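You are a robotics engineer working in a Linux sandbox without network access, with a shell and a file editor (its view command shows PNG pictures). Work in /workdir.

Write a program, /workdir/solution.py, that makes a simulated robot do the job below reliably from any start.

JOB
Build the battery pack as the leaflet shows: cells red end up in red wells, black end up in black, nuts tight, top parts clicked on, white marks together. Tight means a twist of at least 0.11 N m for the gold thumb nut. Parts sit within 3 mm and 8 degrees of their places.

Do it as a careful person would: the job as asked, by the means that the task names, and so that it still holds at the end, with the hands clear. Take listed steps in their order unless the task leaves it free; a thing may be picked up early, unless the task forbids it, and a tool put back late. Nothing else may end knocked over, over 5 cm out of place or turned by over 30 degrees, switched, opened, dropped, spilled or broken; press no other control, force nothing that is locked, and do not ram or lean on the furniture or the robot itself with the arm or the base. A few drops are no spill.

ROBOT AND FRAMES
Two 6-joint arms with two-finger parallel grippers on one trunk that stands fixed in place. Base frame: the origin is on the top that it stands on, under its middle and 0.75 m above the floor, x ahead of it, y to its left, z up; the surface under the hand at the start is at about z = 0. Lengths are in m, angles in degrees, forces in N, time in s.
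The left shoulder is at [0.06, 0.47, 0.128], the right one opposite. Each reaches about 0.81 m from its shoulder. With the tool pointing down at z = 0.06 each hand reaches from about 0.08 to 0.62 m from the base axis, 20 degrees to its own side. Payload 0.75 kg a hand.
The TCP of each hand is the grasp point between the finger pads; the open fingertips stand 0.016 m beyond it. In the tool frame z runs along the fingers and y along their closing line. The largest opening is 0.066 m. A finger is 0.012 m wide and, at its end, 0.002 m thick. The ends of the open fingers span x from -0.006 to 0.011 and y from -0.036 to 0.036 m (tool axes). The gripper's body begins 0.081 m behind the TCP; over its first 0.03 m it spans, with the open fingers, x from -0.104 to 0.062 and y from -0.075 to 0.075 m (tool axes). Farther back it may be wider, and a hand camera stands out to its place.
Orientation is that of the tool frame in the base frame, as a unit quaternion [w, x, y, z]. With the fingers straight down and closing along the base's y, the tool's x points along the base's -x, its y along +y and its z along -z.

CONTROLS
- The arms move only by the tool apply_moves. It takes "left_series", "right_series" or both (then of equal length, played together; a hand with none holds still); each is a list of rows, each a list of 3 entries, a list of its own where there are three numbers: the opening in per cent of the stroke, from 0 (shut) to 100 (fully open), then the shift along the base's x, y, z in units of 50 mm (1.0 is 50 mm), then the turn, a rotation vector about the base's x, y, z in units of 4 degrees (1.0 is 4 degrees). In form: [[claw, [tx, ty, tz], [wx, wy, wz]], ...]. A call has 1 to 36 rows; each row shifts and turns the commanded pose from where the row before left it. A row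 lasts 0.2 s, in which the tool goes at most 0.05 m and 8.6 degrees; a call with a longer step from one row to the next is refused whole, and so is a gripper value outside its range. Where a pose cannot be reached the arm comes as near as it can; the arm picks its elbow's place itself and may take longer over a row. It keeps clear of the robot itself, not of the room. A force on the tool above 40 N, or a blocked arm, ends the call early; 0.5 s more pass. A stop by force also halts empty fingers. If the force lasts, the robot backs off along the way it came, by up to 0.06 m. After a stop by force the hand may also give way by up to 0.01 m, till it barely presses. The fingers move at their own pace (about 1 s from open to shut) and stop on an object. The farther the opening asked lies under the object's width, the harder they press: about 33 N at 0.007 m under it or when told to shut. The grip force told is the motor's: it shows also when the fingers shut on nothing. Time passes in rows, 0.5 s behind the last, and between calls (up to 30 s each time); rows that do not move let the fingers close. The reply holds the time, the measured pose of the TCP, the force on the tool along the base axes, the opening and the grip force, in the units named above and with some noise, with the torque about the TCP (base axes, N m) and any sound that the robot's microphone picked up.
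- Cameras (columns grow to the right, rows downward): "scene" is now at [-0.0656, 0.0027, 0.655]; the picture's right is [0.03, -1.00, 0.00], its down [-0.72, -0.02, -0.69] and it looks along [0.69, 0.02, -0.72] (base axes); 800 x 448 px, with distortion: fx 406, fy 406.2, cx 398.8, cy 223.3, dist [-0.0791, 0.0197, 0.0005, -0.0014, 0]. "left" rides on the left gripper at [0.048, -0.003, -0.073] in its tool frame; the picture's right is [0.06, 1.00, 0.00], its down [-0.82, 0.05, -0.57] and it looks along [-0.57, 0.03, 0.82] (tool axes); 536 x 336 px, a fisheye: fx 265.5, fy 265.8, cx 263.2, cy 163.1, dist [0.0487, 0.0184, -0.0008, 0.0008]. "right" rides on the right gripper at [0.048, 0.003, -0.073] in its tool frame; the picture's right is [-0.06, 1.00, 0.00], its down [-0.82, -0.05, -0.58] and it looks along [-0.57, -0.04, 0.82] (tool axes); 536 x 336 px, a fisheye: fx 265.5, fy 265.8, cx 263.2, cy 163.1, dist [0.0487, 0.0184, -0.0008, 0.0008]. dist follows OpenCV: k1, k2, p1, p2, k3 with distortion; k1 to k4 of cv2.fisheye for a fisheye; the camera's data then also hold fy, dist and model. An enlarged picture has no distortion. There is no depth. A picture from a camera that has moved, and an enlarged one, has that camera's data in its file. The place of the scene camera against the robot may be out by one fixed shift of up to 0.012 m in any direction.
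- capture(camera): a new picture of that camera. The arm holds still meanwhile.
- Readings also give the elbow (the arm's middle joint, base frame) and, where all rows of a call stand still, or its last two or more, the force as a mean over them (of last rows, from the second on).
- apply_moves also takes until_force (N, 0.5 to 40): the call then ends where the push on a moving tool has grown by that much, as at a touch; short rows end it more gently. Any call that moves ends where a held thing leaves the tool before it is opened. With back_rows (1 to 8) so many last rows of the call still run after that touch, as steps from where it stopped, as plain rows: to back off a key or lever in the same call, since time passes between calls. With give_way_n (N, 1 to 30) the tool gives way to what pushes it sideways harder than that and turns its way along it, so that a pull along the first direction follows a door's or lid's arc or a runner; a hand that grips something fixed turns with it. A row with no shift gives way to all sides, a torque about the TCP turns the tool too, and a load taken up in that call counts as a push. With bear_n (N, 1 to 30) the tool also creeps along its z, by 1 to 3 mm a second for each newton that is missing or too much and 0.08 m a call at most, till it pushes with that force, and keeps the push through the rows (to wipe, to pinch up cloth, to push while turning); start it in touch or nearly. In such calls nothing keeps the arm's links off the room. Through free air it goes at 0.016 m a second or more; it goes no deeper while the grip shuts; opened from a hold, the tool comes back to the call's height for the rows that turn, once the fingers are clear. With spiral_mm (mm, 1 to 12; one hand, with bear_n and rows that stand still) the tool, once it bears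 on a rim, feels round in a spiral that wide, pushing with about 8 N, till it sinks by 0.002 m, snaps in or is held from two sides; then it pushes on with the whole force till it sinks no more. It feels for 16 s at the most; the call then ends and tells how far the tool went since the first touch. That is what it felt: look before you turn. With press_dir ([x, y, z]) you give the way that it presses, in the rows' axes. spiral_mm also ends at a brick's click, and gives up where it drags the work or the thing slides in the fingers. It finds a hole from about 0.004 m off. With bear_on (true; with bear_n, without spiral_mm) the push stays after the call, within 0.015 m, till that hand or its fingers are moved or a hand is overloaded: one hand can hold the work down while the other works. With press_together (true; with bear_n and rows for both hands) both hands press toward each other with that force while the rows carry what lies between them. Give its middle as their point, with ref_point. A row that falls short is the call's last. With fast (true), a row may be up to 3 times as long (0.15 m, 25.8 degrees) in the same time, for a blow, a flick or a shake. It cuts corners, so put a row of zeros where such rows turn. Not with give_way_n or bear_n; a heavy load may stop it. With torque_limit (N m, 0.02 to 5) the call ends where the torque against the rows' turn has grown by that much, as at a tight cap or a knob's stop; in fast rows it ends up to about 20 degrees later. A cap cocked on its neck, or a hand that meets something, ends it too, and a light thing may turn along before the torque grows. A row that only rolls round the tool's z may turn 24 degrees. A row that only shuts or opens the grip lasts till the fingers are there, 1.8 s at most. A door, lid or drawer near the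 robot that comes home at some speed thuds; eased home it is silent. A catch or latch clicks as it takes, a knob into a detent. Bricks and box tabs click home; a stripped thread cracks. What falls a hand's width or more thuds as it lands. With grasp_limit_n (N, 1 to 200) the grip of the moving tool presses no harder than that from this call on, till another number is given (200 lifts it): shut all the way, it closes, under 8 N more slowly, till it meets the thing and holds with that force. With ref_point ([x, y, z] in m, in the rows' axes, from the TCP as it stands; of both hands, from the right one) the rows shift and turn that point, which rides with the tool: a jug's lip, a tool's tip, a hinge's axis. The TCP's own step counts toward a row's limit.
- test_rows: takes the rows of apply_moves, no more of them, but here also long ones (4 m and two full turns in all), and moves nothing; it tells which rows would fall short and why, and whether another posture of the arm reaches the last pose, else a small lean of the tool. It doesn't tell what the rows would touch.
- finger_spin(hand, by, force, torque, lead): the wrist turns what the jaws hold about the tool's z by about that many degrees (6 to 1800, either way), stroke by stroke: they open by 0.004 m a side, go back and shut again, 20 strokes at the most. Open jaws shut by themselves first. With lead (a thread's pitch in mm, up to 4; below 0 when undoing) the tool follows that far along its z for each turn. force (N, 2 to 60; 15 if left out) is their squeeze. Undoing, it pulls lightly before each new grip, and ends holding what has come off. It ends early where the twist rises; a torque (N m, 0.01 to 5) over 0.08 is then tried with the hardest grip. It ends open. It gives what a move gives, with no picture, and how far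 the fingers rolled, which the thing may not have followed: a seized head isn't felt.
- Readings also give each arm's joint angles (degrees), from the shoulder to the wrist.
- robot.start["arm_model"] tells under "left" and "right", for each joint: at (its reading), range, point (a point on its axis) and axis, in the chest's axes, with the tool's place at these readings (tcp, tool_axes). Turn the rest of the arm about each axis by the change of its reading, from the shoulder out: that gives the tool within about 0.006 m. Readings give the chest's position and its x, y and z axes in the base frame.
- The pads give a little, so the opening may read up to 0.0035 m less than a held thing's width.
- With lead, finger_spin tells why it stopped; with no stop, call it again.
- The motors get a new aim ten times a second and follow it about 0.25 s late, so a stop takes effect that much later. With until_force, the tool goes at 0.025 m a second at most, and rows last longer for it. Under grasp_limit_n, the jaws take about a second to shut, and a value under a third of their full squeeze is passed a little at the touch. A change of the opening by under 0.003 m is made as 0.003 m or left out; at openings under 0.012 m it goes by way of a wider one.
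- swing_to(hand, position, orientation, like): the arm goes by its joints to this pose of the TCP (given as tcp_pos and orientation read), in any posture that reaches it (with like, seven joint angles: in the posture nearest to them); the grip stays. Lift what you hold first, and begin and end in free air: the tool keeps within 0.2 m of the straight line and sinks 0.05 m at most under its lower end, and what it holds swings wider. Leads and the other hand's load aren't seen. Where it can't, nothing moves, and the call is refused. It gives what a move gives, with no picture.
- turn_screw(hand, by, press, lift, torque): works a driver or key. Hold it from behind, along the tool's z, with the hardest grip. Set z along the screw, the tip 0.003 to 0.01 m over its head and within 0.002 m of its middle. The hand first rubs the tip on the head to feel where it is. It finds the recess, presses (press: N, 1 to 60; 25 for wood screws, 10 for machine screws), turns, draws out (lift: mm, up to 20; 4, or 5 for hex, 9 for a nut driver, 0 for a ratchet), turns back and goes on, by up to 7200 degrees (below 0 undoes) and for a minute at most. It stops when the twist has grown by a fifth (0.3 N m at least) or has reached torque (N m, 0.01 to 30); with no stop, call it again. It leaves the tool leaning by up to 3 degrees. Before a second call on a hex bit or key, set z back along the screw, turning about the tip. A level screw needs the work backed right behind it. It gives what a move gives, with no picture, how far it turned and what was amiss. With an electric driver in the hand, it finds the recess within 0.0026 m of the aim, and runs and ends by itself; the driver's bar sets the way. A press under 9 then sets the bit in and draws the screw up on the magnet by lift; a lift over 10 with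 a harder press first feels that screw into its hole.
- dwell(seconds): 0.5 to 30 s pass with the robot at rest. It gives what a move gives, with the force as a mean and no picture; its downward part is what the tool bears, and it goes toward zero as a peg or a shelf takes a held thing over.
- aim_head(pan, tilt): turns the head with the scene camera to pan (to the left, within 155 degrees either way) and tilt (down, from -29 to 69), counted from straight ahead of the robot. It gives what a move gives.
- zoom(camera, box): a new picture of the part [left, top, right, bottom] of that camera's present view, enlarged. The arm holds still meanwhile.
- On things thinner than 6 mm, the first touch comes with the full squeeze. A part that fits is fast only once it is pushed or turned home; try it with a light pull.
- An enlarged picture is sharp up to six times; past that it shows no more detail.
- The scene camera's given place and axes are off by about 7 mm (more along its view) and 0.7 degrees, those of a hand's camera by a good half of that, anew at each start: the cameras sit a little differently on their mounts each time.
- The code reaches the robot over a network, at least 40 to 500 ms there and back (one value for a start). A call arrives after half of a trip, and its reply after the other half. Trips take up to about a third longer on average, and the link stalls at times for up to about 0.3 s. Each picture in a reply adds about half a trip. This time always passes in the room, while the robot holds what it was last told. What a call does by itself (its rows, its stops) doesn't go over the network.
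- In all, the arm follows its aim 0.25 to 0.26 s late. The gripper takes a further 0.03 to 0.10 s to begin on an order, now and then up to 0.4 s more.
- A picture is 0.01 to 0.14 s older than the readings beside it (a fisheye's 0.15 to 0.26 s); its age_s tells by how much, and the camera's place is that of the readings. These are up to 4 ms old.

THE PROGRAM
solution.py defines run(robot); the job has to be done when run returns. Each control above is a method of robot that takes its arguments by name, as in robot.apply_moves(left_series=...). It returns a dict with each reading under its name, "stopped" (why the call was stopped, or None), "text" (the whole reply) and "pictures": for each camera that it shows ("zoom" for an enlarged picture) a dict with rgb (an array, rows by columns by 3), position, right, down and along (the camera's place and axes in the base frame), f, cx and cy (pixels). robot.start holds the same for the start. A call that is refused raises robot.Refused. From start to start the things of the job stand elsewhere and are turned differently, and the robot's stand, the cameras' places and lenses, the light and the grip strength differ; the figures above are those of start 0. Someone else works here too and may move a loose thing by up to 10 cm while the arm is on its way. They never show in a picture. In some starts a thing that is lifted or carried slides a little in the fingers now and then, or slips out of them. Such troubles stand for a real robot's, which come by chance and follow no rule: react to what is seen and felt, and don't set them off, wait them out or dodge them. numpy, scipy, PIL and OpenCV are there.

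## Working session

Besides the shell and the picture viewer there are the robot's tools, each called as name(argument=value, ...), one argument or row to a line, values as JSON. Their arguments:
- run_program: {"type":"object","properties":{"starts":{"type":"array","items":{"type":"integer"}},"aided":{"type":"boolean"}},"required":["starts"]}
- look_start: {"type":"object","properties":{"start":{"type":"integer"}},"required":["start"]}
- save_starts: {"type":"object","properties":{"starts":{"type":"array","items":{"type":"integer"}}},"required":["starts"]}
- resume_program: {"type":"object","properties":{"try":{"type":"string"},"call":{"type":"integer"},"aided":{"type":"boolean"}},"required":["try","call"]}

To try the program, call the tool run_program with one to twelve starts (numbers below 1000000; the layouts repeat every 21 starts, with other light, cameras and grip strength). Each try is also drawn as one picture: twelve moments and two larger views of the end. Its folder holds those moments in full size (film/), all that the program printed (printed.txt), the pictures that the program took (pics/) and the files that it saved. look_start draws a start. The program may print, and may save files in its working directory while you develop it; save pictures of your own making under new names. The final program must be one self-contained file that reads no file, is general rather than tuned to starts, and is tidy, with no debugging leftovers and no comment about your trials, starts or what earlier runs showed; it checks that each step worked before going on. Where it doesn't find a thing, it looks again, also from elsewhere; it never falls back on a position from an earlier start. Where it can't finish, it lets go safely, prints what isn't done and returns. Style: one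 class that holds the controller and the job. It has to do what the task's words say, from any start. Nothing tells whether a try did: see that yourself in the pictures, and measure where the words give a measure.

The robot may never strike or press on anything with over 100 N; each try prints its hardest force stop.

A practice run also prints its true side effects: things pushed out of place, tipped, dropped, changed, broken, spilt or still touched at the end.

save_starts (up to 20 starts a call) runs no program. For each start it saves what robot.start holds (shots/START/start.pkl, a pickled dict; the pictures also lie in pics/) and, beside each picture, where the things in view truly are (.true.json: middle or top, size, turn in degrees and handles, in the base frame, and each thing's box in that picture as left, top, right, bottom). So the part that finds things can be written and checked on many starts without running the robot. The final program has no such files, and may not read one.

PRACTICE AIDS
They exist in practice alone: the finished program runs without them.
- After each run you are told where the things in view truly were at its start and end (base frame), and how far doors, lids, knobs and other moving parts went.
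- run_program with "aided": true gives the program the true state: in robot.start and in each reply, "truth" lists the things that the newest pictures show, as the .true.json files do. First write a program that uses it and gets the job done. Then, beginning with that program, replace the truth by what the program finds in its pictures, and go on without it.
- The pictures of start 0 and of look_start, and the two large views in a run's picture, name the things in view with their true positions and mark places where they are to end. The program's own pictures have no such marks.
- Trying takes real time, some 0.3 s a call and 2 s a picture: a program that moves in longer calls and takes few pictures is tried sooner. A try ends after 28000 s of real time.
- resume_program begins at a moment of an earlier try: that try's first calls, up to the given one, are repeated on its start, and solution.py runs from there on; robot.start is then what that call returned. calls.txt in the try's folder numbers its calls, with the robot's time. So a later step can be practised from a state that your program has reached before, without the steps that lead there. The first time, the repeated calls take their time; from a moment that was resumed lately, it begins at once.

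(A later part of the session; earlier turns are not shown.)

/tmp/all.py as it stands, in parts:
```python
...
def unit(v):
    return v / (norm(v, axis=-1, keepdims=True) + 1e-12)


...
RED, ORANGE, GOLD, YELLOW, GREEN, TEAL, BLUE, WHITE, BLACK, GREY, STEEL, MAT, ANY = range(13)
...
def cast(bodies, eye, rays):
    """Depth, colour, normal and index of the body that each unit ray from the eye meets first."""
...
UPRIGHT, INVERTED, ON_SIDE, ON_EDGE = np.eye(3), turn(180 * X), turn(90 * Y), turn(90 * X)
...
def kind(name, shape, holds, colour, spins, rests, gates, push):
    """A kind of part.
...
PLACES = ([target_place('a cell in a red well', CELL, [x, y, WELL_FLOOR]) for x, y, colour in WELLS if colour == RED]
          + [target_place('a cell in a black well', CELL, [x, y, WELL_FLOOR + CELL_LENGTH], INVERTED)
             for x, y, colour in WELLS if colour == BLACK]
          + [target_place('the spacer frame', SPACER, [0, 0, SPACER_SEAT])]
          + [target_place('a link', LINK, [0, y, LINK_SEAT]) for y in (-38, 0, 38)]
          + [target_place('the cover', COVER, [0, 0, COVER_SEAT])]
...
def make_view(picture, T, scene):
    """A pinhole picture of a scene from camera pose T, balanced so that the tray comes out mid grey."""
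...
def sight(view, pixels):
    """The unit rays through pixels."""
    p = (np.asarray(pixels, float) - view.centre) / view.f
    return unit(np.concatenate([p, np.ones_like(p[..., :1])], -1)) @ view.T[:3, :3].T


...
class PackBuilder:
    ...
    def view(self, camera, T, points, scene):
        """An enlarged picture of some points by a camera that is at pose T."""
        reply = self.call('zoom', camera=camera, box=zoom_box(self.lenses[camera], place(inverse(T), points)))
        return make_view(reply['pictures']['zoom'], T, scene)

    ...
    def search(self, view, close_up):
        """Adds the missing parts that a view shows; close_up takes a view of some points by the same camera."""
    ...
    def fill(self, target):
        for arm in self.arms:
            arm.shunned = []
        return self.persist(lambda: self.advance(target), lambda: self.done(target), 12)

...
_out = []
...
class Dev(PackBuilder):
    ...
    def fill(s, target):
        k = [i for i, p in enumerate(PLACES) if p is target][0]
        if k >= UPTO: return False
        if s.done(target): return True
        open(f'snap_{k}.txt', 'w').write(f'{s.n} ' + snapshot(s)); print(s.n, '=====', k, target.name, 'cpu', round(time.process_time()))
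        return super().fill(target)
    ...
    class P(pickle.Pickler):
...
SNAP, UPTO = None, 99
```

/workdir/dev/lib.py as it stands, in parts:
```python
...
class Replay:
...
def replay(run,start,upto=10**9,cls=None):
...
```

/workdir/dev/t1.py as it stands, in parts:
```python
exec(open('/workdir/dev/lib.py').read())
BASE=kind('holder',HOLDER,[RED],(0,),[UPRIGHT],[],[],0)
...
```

View /workdir/v/a.png

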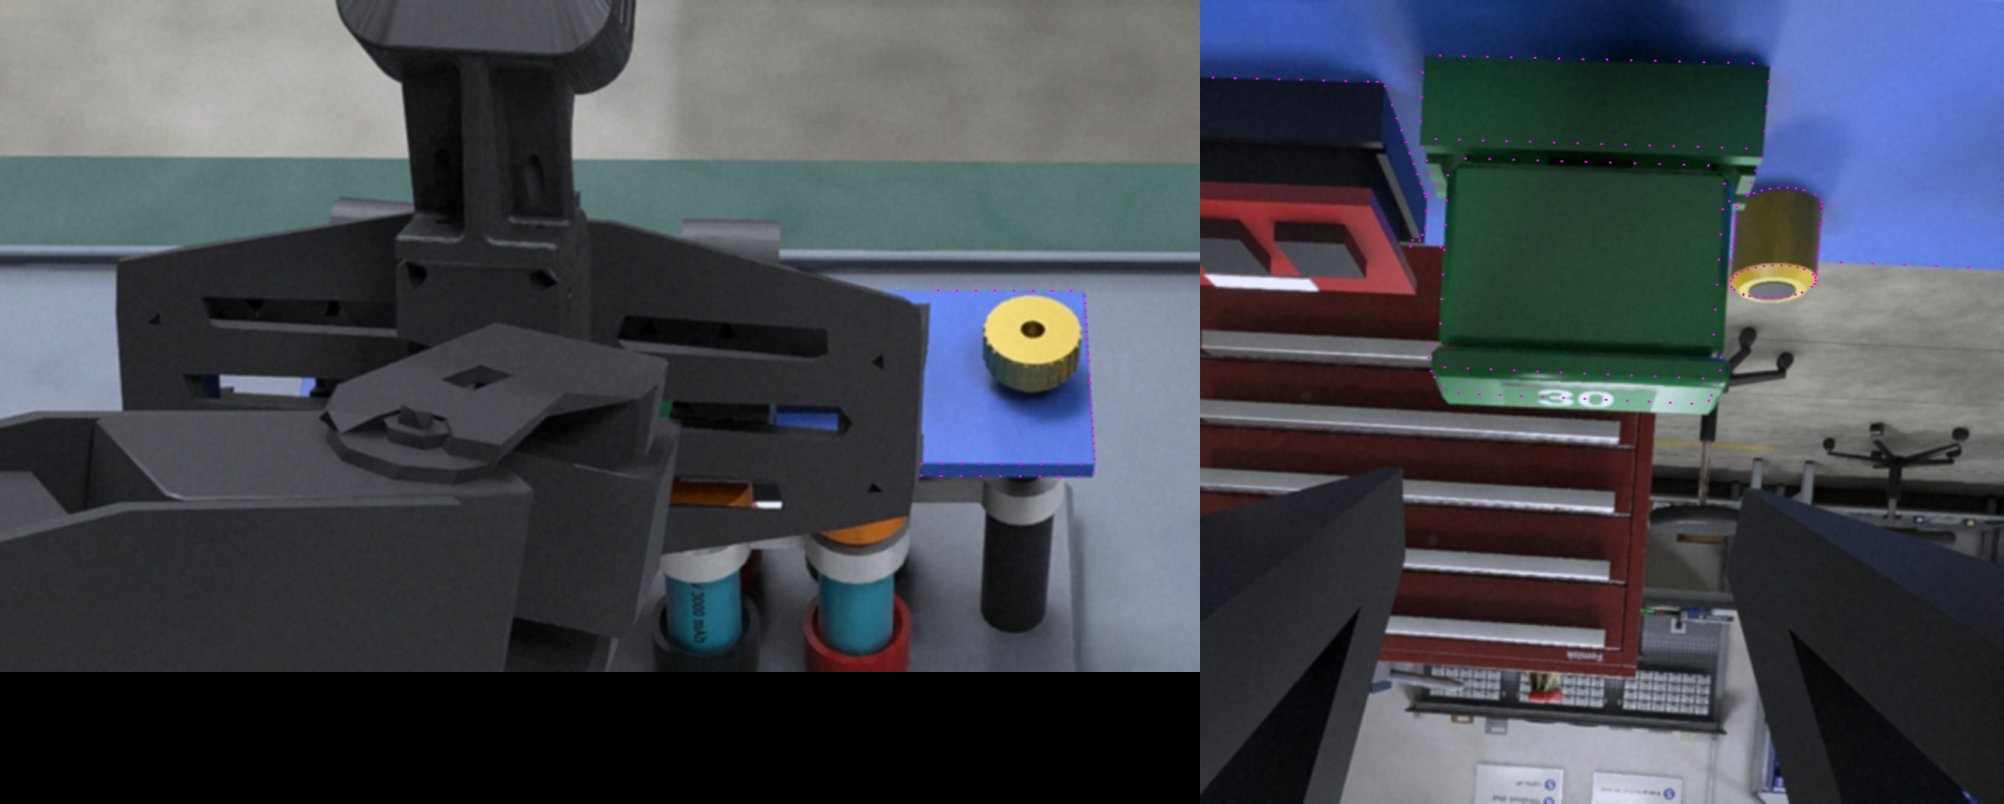

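```bash
cd /workdir; export OMP_NUM_THREADS=1 OPENBLAS_NUM_THREADS=1; cat > /tmp/t6.py <<'E'
exec(open('/workdir/dev/lib.py').read())
import builtins,os; P=builtins.print
os.chdir('/tmp')
b=replay(32,122); P(' '.join(f'{p.kind.name[:3]}{p.score:.2f}' for p in b.parts)); _out.clear()
n,t=open('/workdir/runs/031_start123/snap_14.txt').read().split()
R=Replay(33,123); R.start={**R.start,'t':100}; SNAP=t; UPTO=99; b=Dev(R); b.tints={'scene':[],'left':[],'right':[]}; print=_logprint
try: b.fill(PLACES[14])
except End: pass
import re
P(' '.join(m[1]+'/'+m[2] for l in _out if (m:=re.search(r'fuse ([0-9.]+) .* H \[ *([0-9.]+)',l))))
E
python3 /tmp/t6.py; python3 - <<'E'
import sys; sys.path.append('/workdir/dev'); from ed import sub
sub('30_vision','''def make_view(picture, T, scene):
    """A pinhole picture of a scene from camera pose T, balanced so that the tray comes out mid grey."""
''','''def make_view(picture, T, scene, tints):
    """A pinhole picture of a scene from camera pose T, balanced so that the tray comes out mid grey.

    tints gathers the tray's colour in the pictures of this camera. Where little of the tray shows, anything dull
    stands in for its brightness, and also for its colour as long as that is unknown.
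    """
''')
sub('30_vision','''    few = rgb[::4, ::4].reshape(-1, 3)
    value = few.max(1)
    grey = few[(value - few.min(1) < 0.17 * value) & (value > 62) & (value < 215)]
    if len(grey) > 0.03 * len(few):
        rgb *= 128 / np.median(grey, axis=0)
''','''    columns, rows = np.mgrid[4:view.size[0]:12, 4:view.size[1]:12].reshape(2, -1)
    grey = cast(scene, T[:3, 3], sight(view, np.c_[columns, rows]))[1] == GREY
    if grey.mean() > 0.25:
        tints.append(unit(np.median(rgb[rows, columns][grey], axis=0)) * np.sqrt(3))
    if tints:
        rgb /= np.median(tints, axis=0)
    few = rgb[rows, columns]
    if grey.mean() <= 0.25:
        value = few.max(1)
        grey = (value - few.min(1) < 0.17 * value) & (value > 62) & (value < 215)
    if grey.mean() > 0.03:
        rgb *= 128 / np.median(few[grey], axis=None if tints else 0)
''')
sub('40_class','''        self.lenses = dict(robot.start['pictures'])
''','''        self.lenses = dict(robot.start['pictures'])
        self.tints = {camera: [] for camera in self.lenses}
''')
sub('40_class',"""make_view(reply['pictures']['zoom'], T, scene)""","""make_view(reply['pictures']['zoom'], T, scene, self.tints[camera])""")
sub('25_parts',"""colour=BLUE, spins=(0,), rests=[UPRIGHT, INVERTED]""","""colour=BLUE, spins=(0,), rests=[UPRIGHT]""")
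E
python3 /tmp/t6.py
```

```text
cel0.89 cel0.89 cel0.88 cel0.85 spa0.64 lin0.72 lin0.74 mod0.75 cel0.80 cel0.89 nut0.85 cov0.90 lin0.93 fus0.83 nut0.74 cap0.93
0.71/0.83 0.68/0.86 0.61/0. 0.77/0. 0.71/0. 0.69/0. 0.68/0.68 0.69/0.59 0.64/0.61 0.52/0.62 0.55/0.54 0.44/0.59 0.47/0.6 0.52/0.57 0.49/0.6 0.34/0.57
cel0.89 cel0.89 cel0.88 cel0.85 spa0.64 lin0.72 lin0.74 mod0.75 cel0.80 cel0.88 nut0.87 cov0.66 lin0.93 fus0.85 nut0.72 cap0.93
0.71/0.83 0.73/0.86 0.61/0. 0.76/0. 0.69/0. 0.7/0. 0.65/0.73
```

```bash
cd /workdir; ls; wc -l src/*; cat mk.sh; cat src/50_job*
```

```text
dev
mk.sh
mont.py
pics
runs
shots
snap_0.txt
snap_1.txt
snap_10.txt
snap_11.txt
snap_12.txt
snap_2.txt
snap_3.txt
snap_4.txt
snap_5.txt
snap_6.txt
snap_7.txt
snap_8.txt
snap_9.txt
snap_a.txt
snap_b.txt
solution.py
src
start0
tr.py
v
   292 src/10_geometry.py
   177 src/20_arm.py
   139 src/25_parts.py
   297 src/30_vision.py
    93 src/35_search.py
   462 src/40_class.py
   480 src/45_handling.py
   151 src/50_job.py
  2091 total
#!/bin/bash
# mk.sh [extra dev files...]
cd /workdir; python3 - "$@" <<'P'
import sys,glob
t=''
for f in sorted(glob.glob('src/*.py')):
    s=open(f).read()
    t+=('\n\n' if t and s.startswith('# ---') else '')+s
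if len(sys.argv)<2: t=''.join(l for l in t.splitlines(True) if not l.strip().startswith('self.note('))
for f in sys.argv[1:]: t+=open(f).read()
compile(t,'solution.py','exec'); open('solution.py','w').write(t); print(t.count('\n'),'lines')
P

    # ------------------------------------------------------------ the job

    def seated(self, kind):
        return next((part for part in self.parts if part.place and part.kind is kind), None)

    def seat(self, target):
        return (self.seated(target.on) or self.holder).T @ target.T

    def occupant(self, target):
        return next((part for part in self.parts if part.place is target), None)

    def done(self, target):
        return any(part.place is target and part.fast for part in self.parts)

    def miss(self, part, target):
        """How far a part lies from a place: sideways, in height, and by its turn."""
        seat = self.seat(target)
        shift = middle(part) - place(seat, part.shape.middle)
        if len(part.kind.spins) > 2:
            return norm(shift[:2]), shift[2], angle(part.T[:3, 2], seat[:3, 2])
        return norm(shift[:2]), shift[2], min(apart(part.T, seat @ spin)[1] for spin in part.kind.spins)

    def in_place(self, part):
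        aside, high, turned = self.miss(part, part.place)
        return part.score > 0.3 and aside < 2.6 and turned < 7 and high < part.kind.gates[0] - 1

    def confirm(self, arm, part, locked):
        """Looks whether a part that was let go is in its place; locked tells that it has clicked or turned tight.

        If it does not seem to be in its place, the head camera has another look with the arms out of its way.
        """
        left, doubt, part.fast = part.T, 0.35 if locked else 1, locked
        _, hand = self.look(arm, part, doubt * np.array([0.8, 0.8, 1.2]), 1.3 * doubt)
        self.note('miss', part, part.place)
        if locked and part.score > 0.15:
            return
        if not self.in_place(part):
            self.recover()
            part.T, views = left, [hand, self.head_view(surround(part, left))]
            fit([(view, part) for view in views], [freedom([part], middle(part), 0.8 * doubt, 1.3 * doubt)], 3)
            rate(views, part)
            self.note('miss', part, part.place)
        if part.score < 0.25:
            self.forget(part)
        elif not self.in_place(part):
            part.place, part.fast = None, False
        elif not (part.place.on or part.kind is NUT):
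            part.fast = self.miss(part, part.place)[1] < 1.6

    def bring(self, target):
        """Takes a loose part to a place, or one stage nearer to it."""
        if not self.loose(target.kind):
            return self.hunt(target)
        route = self.plan(self.loose(target.kind), self.seat(target))
        self.note('plan', route)
        first, *stages, last = route.stops
        self.pick(route.part, first)
        if stages and not stages[0].aloft:
            return self.lay_down(first.arm, stages[0].T)
        if stages:
            self.hand_over(route.part, *stages)
        self.insert(last.arm, target)

    def advance(self, target):
        """Brings a part to a place or makes it fast there; one that stays high is to be taken out again."""
        self.survey()
        part = self.occupant(target)
        if not part:
            return self.bring(target)
        (self.tighten if part.kind is NUT else self.press)(part)
        if part.place and not part.fast and self.miss(part, target)[1] > 3.5:
            part.place = None

    def recover(self):
        """Frees both hands and takes them out of the way; a part that had to be laid down is to be found afresh."""
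        for arm in sorted(self.arms, key=lambda one: one.held is not None):
            if arm.held and arm.opening < arm.width - 5:
                self.forget(arm.held)
                self.let_go(arm, 14)
            if arm.held and arm.held.place:
                self.let_go(arm)
            self.lift_off(arm)
            if part := arm.held:
                self.find_pack(self.tiles()[0])
                self.lay_down(arm)
            self.park(arm)
            self.forget(part)

    def attempt(self, step, *arguments):
        """Runs a step and tells whether it went without trouble."""
        try:
            step(*arguments)
        except Exception as trouble:
            print(f'Trouble: {trouble}.')
            self.note('trouble', trouble)
            return False
        return True

    def clear_hands(self):
        """Frees the hands after trouble, and has them shun the poses at which it came."""
        for arm in self.arms:
            arm.shunned.append(arm.T)
        return any(self.attempt(self.recover) for _ in range(3))

    def persist(self, step, done, tries):
        """Repeats a step till it is done; after any trouble the hands are freed first."""
        for _ in range(tries):
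            if done() or not (self.attempt(step) or self.clear_hands()):
                break
        return done()

    def fill(self, target):
        for arm in self.arms:
            arm.shunned = []
        return self.persist(lambda: self.advance(target), lambda: self.done(target), 12)

    def abandon(self, arm):
        """Lowers what a hand still holds onto whatever lies under it, and lets go of it."""
        if part := arm.held:
            below = middle(part)[2] - cast(self.obstacles().bodies, middle(part), -Z[None])[0][0]
            self.attempt(self.rise, arm, max(below, 0) - place(part.T, part.shape.points)[:, 2].min())
        self.let_go(arm, 20)
        self.rise(arm, 60)

    def spread_arms(self):
        """Takes the arms out of the head camera's view, high above whatever stands on the bench."""
        for arm in self.arms:
            raised, goal = arm.read - 8 * np.eye(6)[1], joint_angles(arm.shoulder, arm.rest)
            self.drive(arm, [*np.linspace(arm.read, raised, 4)[1:], *np.linspace(raised, goal, 22)[1:]])
            self.trust(arm)

    def prepare(self):
        """Finds what stands on the bench and calibrates the arms; tells whether that worked."""
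        return (any(self.attempt(self.spread_arms) for _ in range(2))
                and any(self.attempt(self.find_fixtures, *gaze) for gaze in ((0, 52), (0, 47), (8, 56), (-8, 56)))
                and self.attempt(self.survey)
                and all(self.persist(lambda: self.calibrate(arm), lambda: arm.calibrated, 4) for arm in self.arms))

    def build(self):
        if self.prepare():
            all(self.fill(target) for target in PLACES)
            if not self.clear_hands():
                for arm in self.arms:
                    self.attempt(self.abandon, arm)
        left = [target.name for target in PLACES if not self.done(target)]
        print(f'Not done: {", ".join(left)}.' if left else 'The pack is built.')


def run(robot):
    PackBuilder(robot).build()
```

```bash
cd /workdir; cat src/45_handling.py
```

```text
    # ------------------------------------------------------------ planning

    def site(self, arm, part, holds, poses, play, lift=35):
        """All ways for an arm to hold a part at each of these poses, by pose, spin and grasp, with their costs.

        The jaws open by the play there, and the hand has to come from so far above; with no lift, it is in the air.
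        """
        spun = np.array(poses)[:, None] @ part.kind.spins
        hands = spun[:, :, None] @ np.array([hold.T for hold in holds])
        cost = posture_cost(arm, hands, 27 if arm.held else 34) + aversion(arm, hands)
        cost += [1 + hold.cost / 2 for hold in holds]
        return Record(arm=arm, shape=part.shape, holds=holds, poses=spun, play=play, lift=lift, hands=hands,
                      cost=cost, least=cost.min(1), known=set(), obstacles=self.obstacles(without=part))

    def examine(self, site, index):
        """What the arm would touch or hide in one way to hold a part, as a cost."""
        arm, T = site.arm, site.hands[index]
        span = site.holds[index[2]].span
        opening = min(span + site.play, FULL_OPENING)
        away = shifted(T, site.lift * Z) if site.lift else T @ pose(-40 * Z)
        if (cost := posture_cost(arm, away, 18 if arm.held else 24)) >= BLOCKED:
            return BLOCKED
        bodies = arm_bodies(arm.base, T, opening)
        if (near := crowding(bodies, site.obstacles)) >= BLOCKED:
            return BLOCKED
        closing = [tip for gap in (span + 1, (span + opening) / 2) for tip in arm_bodies(arm.base, T, gap)[:2]]
        if crowding(closing, site.obstacles) >= BLOCKED:
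            return BLOCKED
        if not arm.held:
            near += crowding(bodies[:5], obstacle_set([body(site.shape, site.poses[index[:2]])]))
        hidden = cast(bodies[2:], self.eye[:3, 3], unit(place(T, [TIP]) - self.eye[:3, 3]))[3][0] >= 0
        return near + 2 * hidden + (cost + crowding(arm_bodies(arm.base, away, opening), site.obstacles)) / 4

    def cheapest(self, steps):
        """The cheapest route along some steps (see cheapest_chain); only what seems cheapest is examined."""
        def charge(site, index, cost):
            site.cost[index] += cost
            site.least[index[0]] = site.cost[index[0]].min(0)
            return cost

        best = Record(cost=BLOCKED / 5, stops=[])
        for count in range(3000 if all(steps) else 0):
            cost, stops = cheapest_chain(steps)
            if cost + count / 50 >= best.cost:
                break
            for site, index in sorted(stops, key=lambda stop: len(stop[0].poses)):
                if index not in site.known and cost < best.cost:
                    site.known.add(index)
                    cost += charge(site, index, self.examine(site, index) - 1)
            meeting = [arm_bodies(site.arm.base, site.hands[index], 40)[4:] for site, index in stops if not site.lift]
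            if cost < best.cost and meeting and crowding(meeting[0], obstacle_set(meeting[1])) > 1:
                charge(*stops[2], 3)
            elif cost < best.cost:
                best = Record(cost=cost, stops=[
                    Record(arm=site.arm, aloft=not site.lift, T=site.poses[index[:2]], spin=index[1],
                           hold=site.holds[index[2]]) for site, index in stops])
        return best

    def resting_poses(self, part, R):
        """Poses in which a part, lying as the rotation tells, could be laid down on free spots of the tray or mat."""
        others = [thing for thing in self.obstacles(without=part).bodies if not among(thing.shape, (TRAY, BENCH))]
        spots = [(x, y, self.floor(place(self.tray.T, [x, y, 0])) - TRAY_FLOOR)
                 for x in (-105, -70, -20, 40) for y in range(-540, 541, 40)]
        turns = [turn(yaw * Z) @ R for yaw in range(0, 360 // len(part.kind.spins) if abs(R[2, 2]) > 0.9 else 360, 15)]
        centre = part.shape.middle
        poses = np.array([self.tray.T @ pose(spot - (R @ centre) * [1, 1, 0] - (part.shape.points @ R[2]).min() * Z, R)
                          for spot in spots for R in turns])
        ground = place(poses, part.shape.probes) * [1, 1, 0] + (TRAY_FLOOR + 4) * Z
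        return list(poses[gaps(ground, others + [body(TRAY_FITTINGS, self.tray.T)], 14).min(1) > 13])

    def makeshifts(self, arm, part):
        """Some grasps, askew or off centre if need be, by which an arm can take a part from where it lies."""
        holds, skews, offsets = [], (0, 12, -12, 24, -24), (0, 5, -5)
        for hold, skew, aside, along in itertools.product(part.kind.grasps[::2], skews, offsets, offsets):
            T = part.T @ hold.T
            T = about(place(T, TIP), skew * Z) @ shifted(T, along * np.cross(T[:3, 1], Z)) @ pose(aside * Y)
            cost = hold.cost + (abs(skew) + abs(aside) + abs(along)) / 3
            holds.append(grasp(inverse(part.T) @ T, hold.width, cost, skew))
        site = self.site(arm, part, holds, [part.T], 14)
        order = np.argsort(site.cost + np.random.default_rng(0).uniform(0, 6, site.cost.shape), axis=None)[:1500]
        ways = (index for index in zip(*np.unravel_index(order, site.cost.shape)) if site.cost[index] < BLOCKED)
        return list(itertools.islice((holds[index[2]] for index in ways if self.examine(site, index) < 20), 30))

    def legs(self, part, arms, first, last, holds=None):
        """For each arm, the two sites between which it could carry a part; first and last give poses and room."""
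        legs = []
        for arm in arms:
            usable = holds(arm, part) if holds else part.kind.grasps
            for poses, *room in (first, last):
                if usable and len(poses) == 1:
                    least = self.site(arm, part, usable, poses, *room).least[0]
                    usable = list(itertools.compress(usable, least < BLOCKED))
            if usable:
                legs.append([self.site(arm, part, usable, *end) for end in (first, last)])
        return legs

    def routes(self, part, seat):
        """Ever more roundabout routes to a seat: directly, from hand to hand, or by laying the part down on the way."""
        start, end = ([part.T], 14), ([seat], 7, part.kind.gates[0] + 28)
        yield [self.legs(part, self.arms, start, end)]
        if part.kind is CELL:
            aloft = [pose(point, turn(yaw * Z) @ ON_SIDE) @ pose(-CELL.shape.middle) for yaw in range(0, 360, 30)
                     for point in ([430, -130, 170], [430, 130, 170], [480, 0, 220])], 20, 0
            by_the_foot = [hold for hold in CELL.grasps if place(seat @ hold.T, TIP)[2] < WELL_FLOOR + CELL_LENGTH / 2]
            for giver in sorted(self.arms, key=lambda arm: norm(arm.base - middle(part))):
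                yield [self.legs(part, [giver], start, aloft, lambda *_: by_the_foot),
                       self.legs(part, [self.other(giver)], aloft, end)]
        if poses := self.resting_poses(part, part.kind.rests[0]):
            laid_down = poses, 14
            onward = self.legs(part, self.arms, laid_down, end)
            yield [self.legs(part, self.arms, start, laid_down), onward]
            away = self.legs(part, self.arms, start, laid_down, self.makeshifts)
            yield [away, onward]
            holds = part.kind.grasps[::len(part.kind.grasps) // 100 + 1]
            yield [away, self.legs(part, self.arms, laid_down, laid_down, lambda *_: holds), onward]

    def plan(self, parts, seat):
        """The best route by which one of some parts can get to a seat; roundabout ones are tried only as needed."""
        parts, found = sorted(parts, key=lambda part: norm(middle(part) - seat[:3, 3])), []
        rounds = itertools.zip_longest(*[self.routes(part, seat) for part in parts], fillvalue=[[]])
        for count, choices in enumerate(rounds):
            for part, steps in zip(parts, choices):
                route = self.cheapest(steps)
                found += [Record(part=part, **vars(route))] if route.stops else []
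                if len(found) > 1 and min(one.cost for one in found) < 22 + 8 * count:
                    break
            if found and min(one.cost for one in found) < 22 + 8 * count:
                break
        if not found:
            raise RuntimeError('no way was found to bring a part to its place')
        return min(found, key=lambda one: one.cost)

    def way_for_held(self, arm, choices, lift=35):
        """The best pose for a part as it truly lies in the fingers, from the first list of poses that has one."""
        hold = grasp(inverse(arm.grip), arm.width)
        for poses in filter(None, choices):
            if stops := self.cheapest([[[self.site(arm, arm.held, [hold], poses, 7, lift)] * 2]]).stops:
                return stops[0]
        raise RuntimeError(f'the {arm.name} hand cannot set the {arm.held.kind.name} down as it holds it')

    # ------------------------------------------------------------ handling

    def forget(self, part):
        self.parts = [one for one in self.parts if one is not part]

    def close_on(self, arm, part, hold):
        """Shuts the fingers on a part and checks by their opening that it is between them."""
        self.set_jaws(arm, 0)
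        if not hold.width - 5 < arm.opening < hold.span + 2.5:
            self.set_jaws(arm, hold.span + 14)
            return False
        squared = arm.opening < (hold.width + hold.span) / 2 - 1
        off_centre = place(inverse(arm.T) @ part.T @ hold.T, TIP)[1]
        part.T = about(place(arm.T, TIP), squared * hold.skew * Z) @ shifted(part.T, -off_centre * arm.T[:3, 1])
        arm.held, arm.width, arm.grip = part, hold.width if squared else hold.span, inverse(arm.T) @ part.T
        return True

    def rise(self, arm, height):
        self.glide(arm, shifted(true_pose(arm, arm.aim), height * Z), 6)
        self.trust(arm)

    def lift_off(self, arm):
        """Takes a hand up from its work; shut fingertips that lie lower than the cover are drawn back from its rim."""
        height = place(arm.T, TIP)[2]
        if height < COVER_SEAT and not (arm.claw or arm.held):
            self.rise(arm, 12)
            self.glide(arm, arm.T @ pose(-60 * Z), 8)
            self.trust(arm)
        elif height < 150:
            self.rise(arm, 35)

    def pick(self, part, stop):
        arm, hold = stop.arm, stop.hold
        part.T = stop.T
        rise = place(part.T, part.shape.points)[:, 2].max() - place(part.T @ hold.T, TIP)[2] + 14
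        self.park(self.other(arm))
        self.travel(arm, shifted(part.T @ hold.T, rise * Z), hold.span + 14)
        for doubt in (3, 1):
            self.look(arm, part, doubt * np.array([1, 1, 0.8]), doubt, 1 + doubt)
            if part.score < 0.28:
                self.forget(part)
                raise RuntimeError(f'the {part.kind.name} is no longer where it was')
            level(part)
            T = part.T @ hold.T
            self.settle(arm, shifted(T, (rise - 8) * Z), place(T, TIP) + rise * Z, [1, 1, 4, 1, 1, 1], 3)
        self.nudge(arm, T, place(T, TIP), [0.4, 0.4, 0.5, 0.5, 0.5, 0.5])
        self.settle(arm, T, place(T, TIP), [1, 1, 1, 1.2, 1.2, 1.2], 5)
        grasped = self.close_on(arm, part, hold)
        self.rise(arm, rise + 12)
        if not grasped:
            raise RuntimeError(f'the fingers missed the {part.kind.name}')

    def look_at_held(self, arm, doubt, *also):
        part = arm.held
        self.look(arm, part, doubt, 2.5 * doubt * min(1, 40 / part.shape.radius), 1.5 + doubt, also=also)
        if part.score < 0.15:
            raise RuntimeError(f'the {part.kind.name} has slipped')

    def let_go(self, arm, play=8):
        arm.held = None
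        self.set_jaws(arm, arm.width + play)

    def hand_over(self, part, give, take):
        giver, taker = give.arm, take.arm
        self.travel(giver, give.T @ inverse(giver.grip))
        self.look_at_held(giver, 1.5)
        hold = grasp(inverse(give.T) @ take.T @ take.hold.T, take.hold.width)
        self.travel(taker, part.T @ hold.T @ pose(-45 * Z), hold.width + 24)
        for back in (22, 0):
            self.look(taker, part, 1, 1, 4)
            giver.grip = inverse(giver.T) @ part.T
            T = part.T @ hold.T @ pose(-back * Z)
            self.glide(taker, T, 6)
            self.settle(taker, T, place(T, TIP), [0.8, 0.8, 0.8, 1.2, 1.2, 1.2], 4)
        if not self.close_on(taker, part, hold):
            raise RuntimeError('the second hand missed the cell')
        self.let_go(giver, 22)
        self.glide(giver, giver.T @ pose(-45 * Z), 8)
        self.park(giver)

    def lay_down(self, arm, *wishes):
        """Lays the held part on the tray: as wished, or else in any way that it can lie, or just as it is held."""
        part = arm.held
        anyhow = ([shifted(T, short * Z) for T in self.resting_poses(part, R)]
                  for short in (0, 4, 10) for R in part.kind.rests + [part.T[:3, :3]])
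        T = self.way_for_held(arm, itertools.chain([wishes], anyhow)).T
        self.travel(arm, shifted(T, 25 * Z) @ inverse(arm.grip))
        self.look(arm, part, 1.5, 3)
        self.glide(arm, shifted(T, 8 * Z) @ inverse(arm.grip), 6)
        self.settle(arm, shifted(T, 6 * Z) @ inverse(arm.grip), T[:3, 3], [3, 3, 2, 1, 1, 2], 2)
        self.glide(arm, shifted(T, -2 * Z) @ inverse(arm.grip), 3)
        self.let_go(arm, 12)
        part.T = T
        self.rise(arm, 30)
        self.look(arm, part, 3, 3, 5)

    def bear(self, arm, point, force, push_fit=False):
        """Pushes down at a point, harder and harder up to a force or till a click, and eases off again.

        With a push fit the hand circles while the push is light, so that a part that hangs on a rim finds its way in,
        and it keeps a little of the push at the end, so as not to draw the part out again.
        """
        def push(motions, to):
            path = [reading_for(arm, motion @ T) for motion in motions]
            return self.play(arm, path, 2, Record(point=point, forces=np.linspace(reached, to, len(path) + 1)[1:]))

        T, clicks, reached, straight = true_pose(arm, arm.aim), self.clicks, 0, [pose()] * 4
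        ring = [shifted(about(point, np.sin(np.radians(2 * a)) * Z), 1.3 * turn(a * Z) @ X) for a in range(0, 360, 45)]
        circling = [ring[:3], ring[3:6], ring[6:]] if push_fit else []
        steps = [(motions, stage) for stage in np.linspace(0, force, int(np.ceil(force / 10)) + 1)[1:]
                 for motions in [straight] + (circling if stage < 18 else [])]
        for motions, stage in steps + [(straight[:2], force)]:
            reached = 0 if push(motions, stage) else stage
            self.note('bear', arm)
            T = shifted(T, min(arm.T[2, 3] - T[2, 3] - 1, 0) * Z)
            if self.clicks > clicks:
                break
        push(straight, 6 * push_fit)

    def insert(self, arm, target):
        """Lowers the held part into its seat past each of its gates, feeling for the way where it is stopped."""
        part, gates, clicks = arm.held, arm.held.kind.gates, self.clicks
        spin = part.kind.spins[self.way_for_held(arm, [[self.seat(target)]], gates[0] + 28).spin]
        foot = part.shape.middle - np.sign(target.T[2, 2]) * (part.shape.high - part.shape.low)[2] / 2 * Z
        long = norm(part.shape.high[:2]) / 60
        turns = [0.7 / max(long, 1)] * 2 + [3 if len(part.kind.spins) > 2 else min(0.3 / long, 0.8)]

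        def seat():
            return self.seat(target) @ spin

        def offset():
            return np.r_[place(part.T, foot) - place(seat(), foot), twist_between(seat(), part.T)[5]]

        def aim(height, lead=np.zeros(3)):
            T = shifted(about(seat()[:3, 3], lead[2] * Z) @ seat(), [*lead[:2], height])
            return T @ inverse(arm.grip), place(T, foot)

        def next_gate(margin):
            """Looks for the first gate that the part, with its higher end, has not passed by a margin."""
            self.look_at_held(arm, 0.6, seat())
            self.note('looked', arm, seat())
            heights = place(part.T, part.shape.points)[:, 2] - place(seat(), part.shape.points)[:, 2]
            height = max(heights.mean(), heights.max() - 1) if norm(offset()[:2]) < 6 else np.inf
            ahead = [gate for gate in gates if height > gate - margin]
            part.place = None if ahead == gates else target
            return max(ahead, default=0)

        def feel(gate, attempt):
            lead = np.zeros(3)
            for k, depth in enumerate(LIGHT_FEEL if attempt % 2 else FIRM_FEEL):
                self.nudge(arm, *aim(gate - depth, lead), [0.15, 0.15, 1, *turns], 3)
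                self.note('feel', arm, seat())
                if offset()[2] < gate - 2:
                    break
                bearing = 1.1 * k + 2.4 * attempt
                spot = (0.35 + 0.04 * attempt) * np.sqrt(k) * np.array([np.cos(bearing), np.sin(bearing), 0])
                lead = lead + np.clip(spot - offset()[[0, 1, 3]], -1.2, 1.2) * [1, 1, turns[2] < 3]
                lead = spot + np.clip(lead - spot, [-1.8, -1.8, -1], [1.8, 1.8, 1])
            self.trust(arm)

        def click_home():
            """Pushes till the part clicks; returns the gate from which to start again if it stays high."""
            for _ in range(2):
                if self.clicks == clicks:
                    self.glide(arm, aim(offset()[2] - 2)[0], 3)
                    self.bear(arm, aim(0)[1], part.kind.push, push_fit=True)
                    self.note('pushed', arm, seat())
                if self.clicks == clicks and next_gate(gates[0] - 2.7):
                    return gates[0]
            return 0

        self.travel(arm, aim(gates[0] + 28)[0])
        self.look_at_held(arm, 2, seat())
        gate, tried = gates[0], []
        while gate:
            if tried.count(gate) == 8:
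                raise RuntimeError(f'the {part.kind.name} does not go into its place')
            if joint_angles(arm.base, aim(gate + 9)[0])[2] < JOINT_LOW[2] + 3:
                raise RuntimeError(f'the {part.kind.name} has turned too far in the fingers')
            tried.append(gate)
            self.glide(arm, aim(gate + 9)[0], 6)
            self.settle(arm, *aim(gate + 7), [0.8, 0.8, 2, *turns], 3)
            if next_gate(1.5) > gate:
                gate = gates[0]
                continue
            self.settle(arm, *aim(gate + 3.5), [0.5, 0.5, 1.5, *turns], 3)
            feel(gate, tried.count(gate) - 1)
            gate = next_gate(0.5 if target.on else 1.5)
            if target.on and not gate:
                gate = click_home()
        if part.kind is NUT:
            self.swing(arm, arm.T, middle(part), 0, self.free_arc(arm, arm.T, part, self.obstacles()), 3)
            self.drive(arm, [arm.aim], 0)
        elif not target.on:
            self.glide(arm, aim(-1)[0], 3)
            self.note('down', arm, seat())
            self.bear(arm, aim(0)[1], part.kind.push)
            self.note('pushed', arm, seat())
        self.let_go(arm)
        self.rise(arm, 35)
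        clicked = bool(target.on) and self.clicks > clicks
        part.T = seat() if clicked else part.T
        self.confirm(arm, part, clicked)

    def touch(self, arms, part, point, turns, run_up):
        """Sets shut fingertips down on a point that goes with a part; returns the arm that suited best."""
        arm, T = self.best_pose(arms, [pose(point + 3 * Z, R) @ pose(-TIP + 5 * np.sign(R[2, 0].round(3)) * X)
                                       for R in turns], 0)
        hand = inverse(part.T) @ T
        self.note('touch', arm, T)
        self.park(self.other(arm))
        self.travel(arm, shifted(T, 10 * Z) @ pose(-run_up * Z), 0)
        for height in (6, 1):
            self.look(arm, part, 0.4, 0.4)
            self.glide(arm, shifted(part.T @ hand, height * Z), 6)
            self.settle(arm, shifted(part.T @ hand, height * Z), point, [1, 1, 2, 2, 2, 2], 3)
        self.nudge(arm, shifted(part.T @ hand, -5 * Z), point, [0.4, 0.4, 1, 2, 2, 2], 3)
        return arm

    def press(self, part):
        """Presses a part home with shut fingertips; a push fit that lies low and does not click was home already."""
        above = middle(part) + 100 * Z
        top = above - cast([part], above, -Z[None])[0][0] * Z
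        turns = [tool(azimuth, lean) for azimuth in range(0, 360, 15) for lean in range(-50, 51, 10)]
        clicks, arm = self.clicks, self.touch(self.arms, part, top, turns, 8)
        low = self.miss(part, part.place)[1] < 0.9
        self.bear(arm, top, min(2 * part.kind.push, 34))
        self.rise(arm, 25)
        self.set_jaws(arm, 40)
        self.confirm(arm, part, bool(part.place.on) and (low or self.clicks > clicks))

    # ------------------------------------------------------------ the nuts

    def free_arc(self, arm, T, nut, obstacles):
        """By how many degrees a hand is free to go clockwise round a nut from a pose, with its elbow well bent."""
        last = joint_angles(arm.base, T)
        for degrees in np.arange(0, 166, SWING_STEP):
            hand = about(middle(nut), -degrees * Z) @ T
            q = joint_angles(arm.base, hand)
            if (np.abs(q - last).max() > 20 or q[2] - arm.errors[2] < 46 or posture_cost(arm, hand) > 3.6
                    or crowding(arm_bodies(arm.base, hand, NUT_OPENING), obstacles) > 6):
                return max(degrees - SWING_STEP, 0)
            last = q
        return degrees

    def longest_stroke(self, arm, nut):
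        """The first pose and the arc of the longest stroke by which an arm can turn a nut."""
        obstacles, strokes = self.obstacles(arm, nut), []
        for hold in NUT.grasps:
            degrees = 0
            while degrees < 360 and hold.T[2, 2] < -0.55:
                T = nut.T @ hinge(2, -degrees) @ hold.T
                arc = self.free_arc(arm, T, nut, obstacles)
                if arc and crowding(arm_bodies(arm.base, shifted(T, 35 * Z), NUT_OPENING), obstacles) >= BLOCKED:
                    arc = 0
                strokes.append((arc - 60 * T[2, 2] - 5 * aversion(arm, T), T, arc))
                degrees += arc + SWING_STEP
        return max(strokes, key=lambda stroke: (stroke[2] > 0, stroke[0]))[1:]

    def swing(self, arm, T, axis, first, last, force=0, slide=0 * Z, **limits):
        """Takes a hand round an upright axis between two clockwise angles from a pose, bearing down with a force."""
        shares = np.linspace(0, 1, int(np.ceil(abs(last - first) / SWING_STEP)) + 1)[1:]
        path = [reading_for(arm, shifted(about(axis, -(first + share * (last - first)) * Z) @ T, share * slide))
                for share in shares]
        return self.play(arm, path, 2, Record(point=axis, forces=np.full(len(path), force)), **limits)

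    def pull_tight(self, arm, axis, arc):
        """Turns a held nut on in small steps till it resists firmly; returns the twist that it reached, in N m."""
        T, moments, twists = arm.T, [], []
        for degrees in np.arange(0, min(arc, 39) + 1, 3):
            stopped = self.swing(arm, T, axis, degrees - 3, degrees, 7)
            moments.append(arm.moment @ arm.T[:3, 2] / arm.T[2, 2])
            twists.append(np.mean(moments[-2:]) - moments[0])
            self.note('twist', arm, moments)
            if stopped or twists[-1] > 0.21:
                break
        return max(twists)

    def pin_down(self, arm, nut):
        """Sets fingertips on the corner of the holder that is far from a nut, to keep it from turning with the nut."""
        corner = place(self.holder.T, [-38, -1.1 * nut.place.T[1, 3], WELL_FLOOR])
        turns = [tool(heading(corner - arm.base) + turned, lean) for turned in range(-45, 46, 15) for lean in (36, 44)]
        self.touch([arm], self.seated(COVER), corner, turns, 60)

    def tighten(self, nut):
        """Runs a nut down stroke by stroke while the other hand holds the pack, and pulls it tight once it resists.

        Each stroke also draws the nut a little toward where it stood, from which the strokes would make it creep.
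        """
        def tie():
            nut.T = shifted(self.seat(nut.place), np.clip(self.miss(nut, nut.place)[1], -0.5, 6) * Z)

        def in_sight():
            tie()
            self.look(arm, nut, [0.05, 0.05, 0.6], 0.05, 4, 1.5)
            self.note('nut', nut, helper)
            return nut.score > 0.25

        tie()
        self.recover()
        arm, helper = self.arms[::int(np.sign(nut.place.T[1, 3]))]
        pinned = self.longest_stroke(arm, nut)[1] > 40 and self.attempt(self.pin_down, helper, nut)
        if not pinned:
            self.recover()
            self.survey()
            arm, helper = sorted(self.arms, key=lambda one: -self.longest_stroke(one, nut)[1])
        tie()
        T, arc = self.longest_stroke(arm, nut)
        self.note('stroke', arm, T, arc)
        if not arc:
            raise RuntimeError('no hand can turn the nut')
        hand, home, resists, tight = shifted(T, -middle(nut)), middle(nut), False, False
        self.travel(arm, shifted(T, 22 * Z), NUT_OPENING)
        if in_sight():
            self.settle(arm, shifted(hand, middle(nut) + 12 * Z), middle(nut), [1.5, 1.5, 3, 1, 1, 2], 3)
        for _ in range(int(3600 / max(arc, 40))):
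            if pinned:
                self.drive(helper, [helper.aim], 1, Record(point=place(helper.T, TIP), forces=[10]))
            if not in_sight():
                break
            axis, seen, low = middle(nut), nut.T, self.miss(nut, nut.place)[1] < 0.8
            self.settle(arm, shifted(hand, axis), axis, [0.7, 0.7, 1, 0.8, 0.8, 3], 4)
            if not self.close_on(arm, nut, grasp(inverse(seen) @ arm.T, NUT.grasps[0].width)):
                raise RuntimeError('the fingers missed the nut')
            start, slide = true_pose(arm, arm.aim), np.clip(0.3 * (home - axis), -1.5, 1.5) * [1, 1, 0]
            if resists and low:
                tight, resists = self.pull_tight(arm, axis, arc) > 0.16, False
            else:
                resists = bool(self.swing(arm, start, axis, 0, arc, 3, slide, torque_limit=0.1 + 0.1 * resists))
            self.drive(arm, [arm.aim], 0)
            self.let_go(arm, NUT_OPENING - arm.width)
            self.trust(arm)
            nut.T = seen
            if tight:
                break
            self.swing(arm, shifted(hand, axis + 1.5 * Z), axis, -twist_between(start, arm.T)[5], 0)
        self.lift_off(arm)
        self.lift_off(helper)
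        self.confirm(arm, nut, tight)
```

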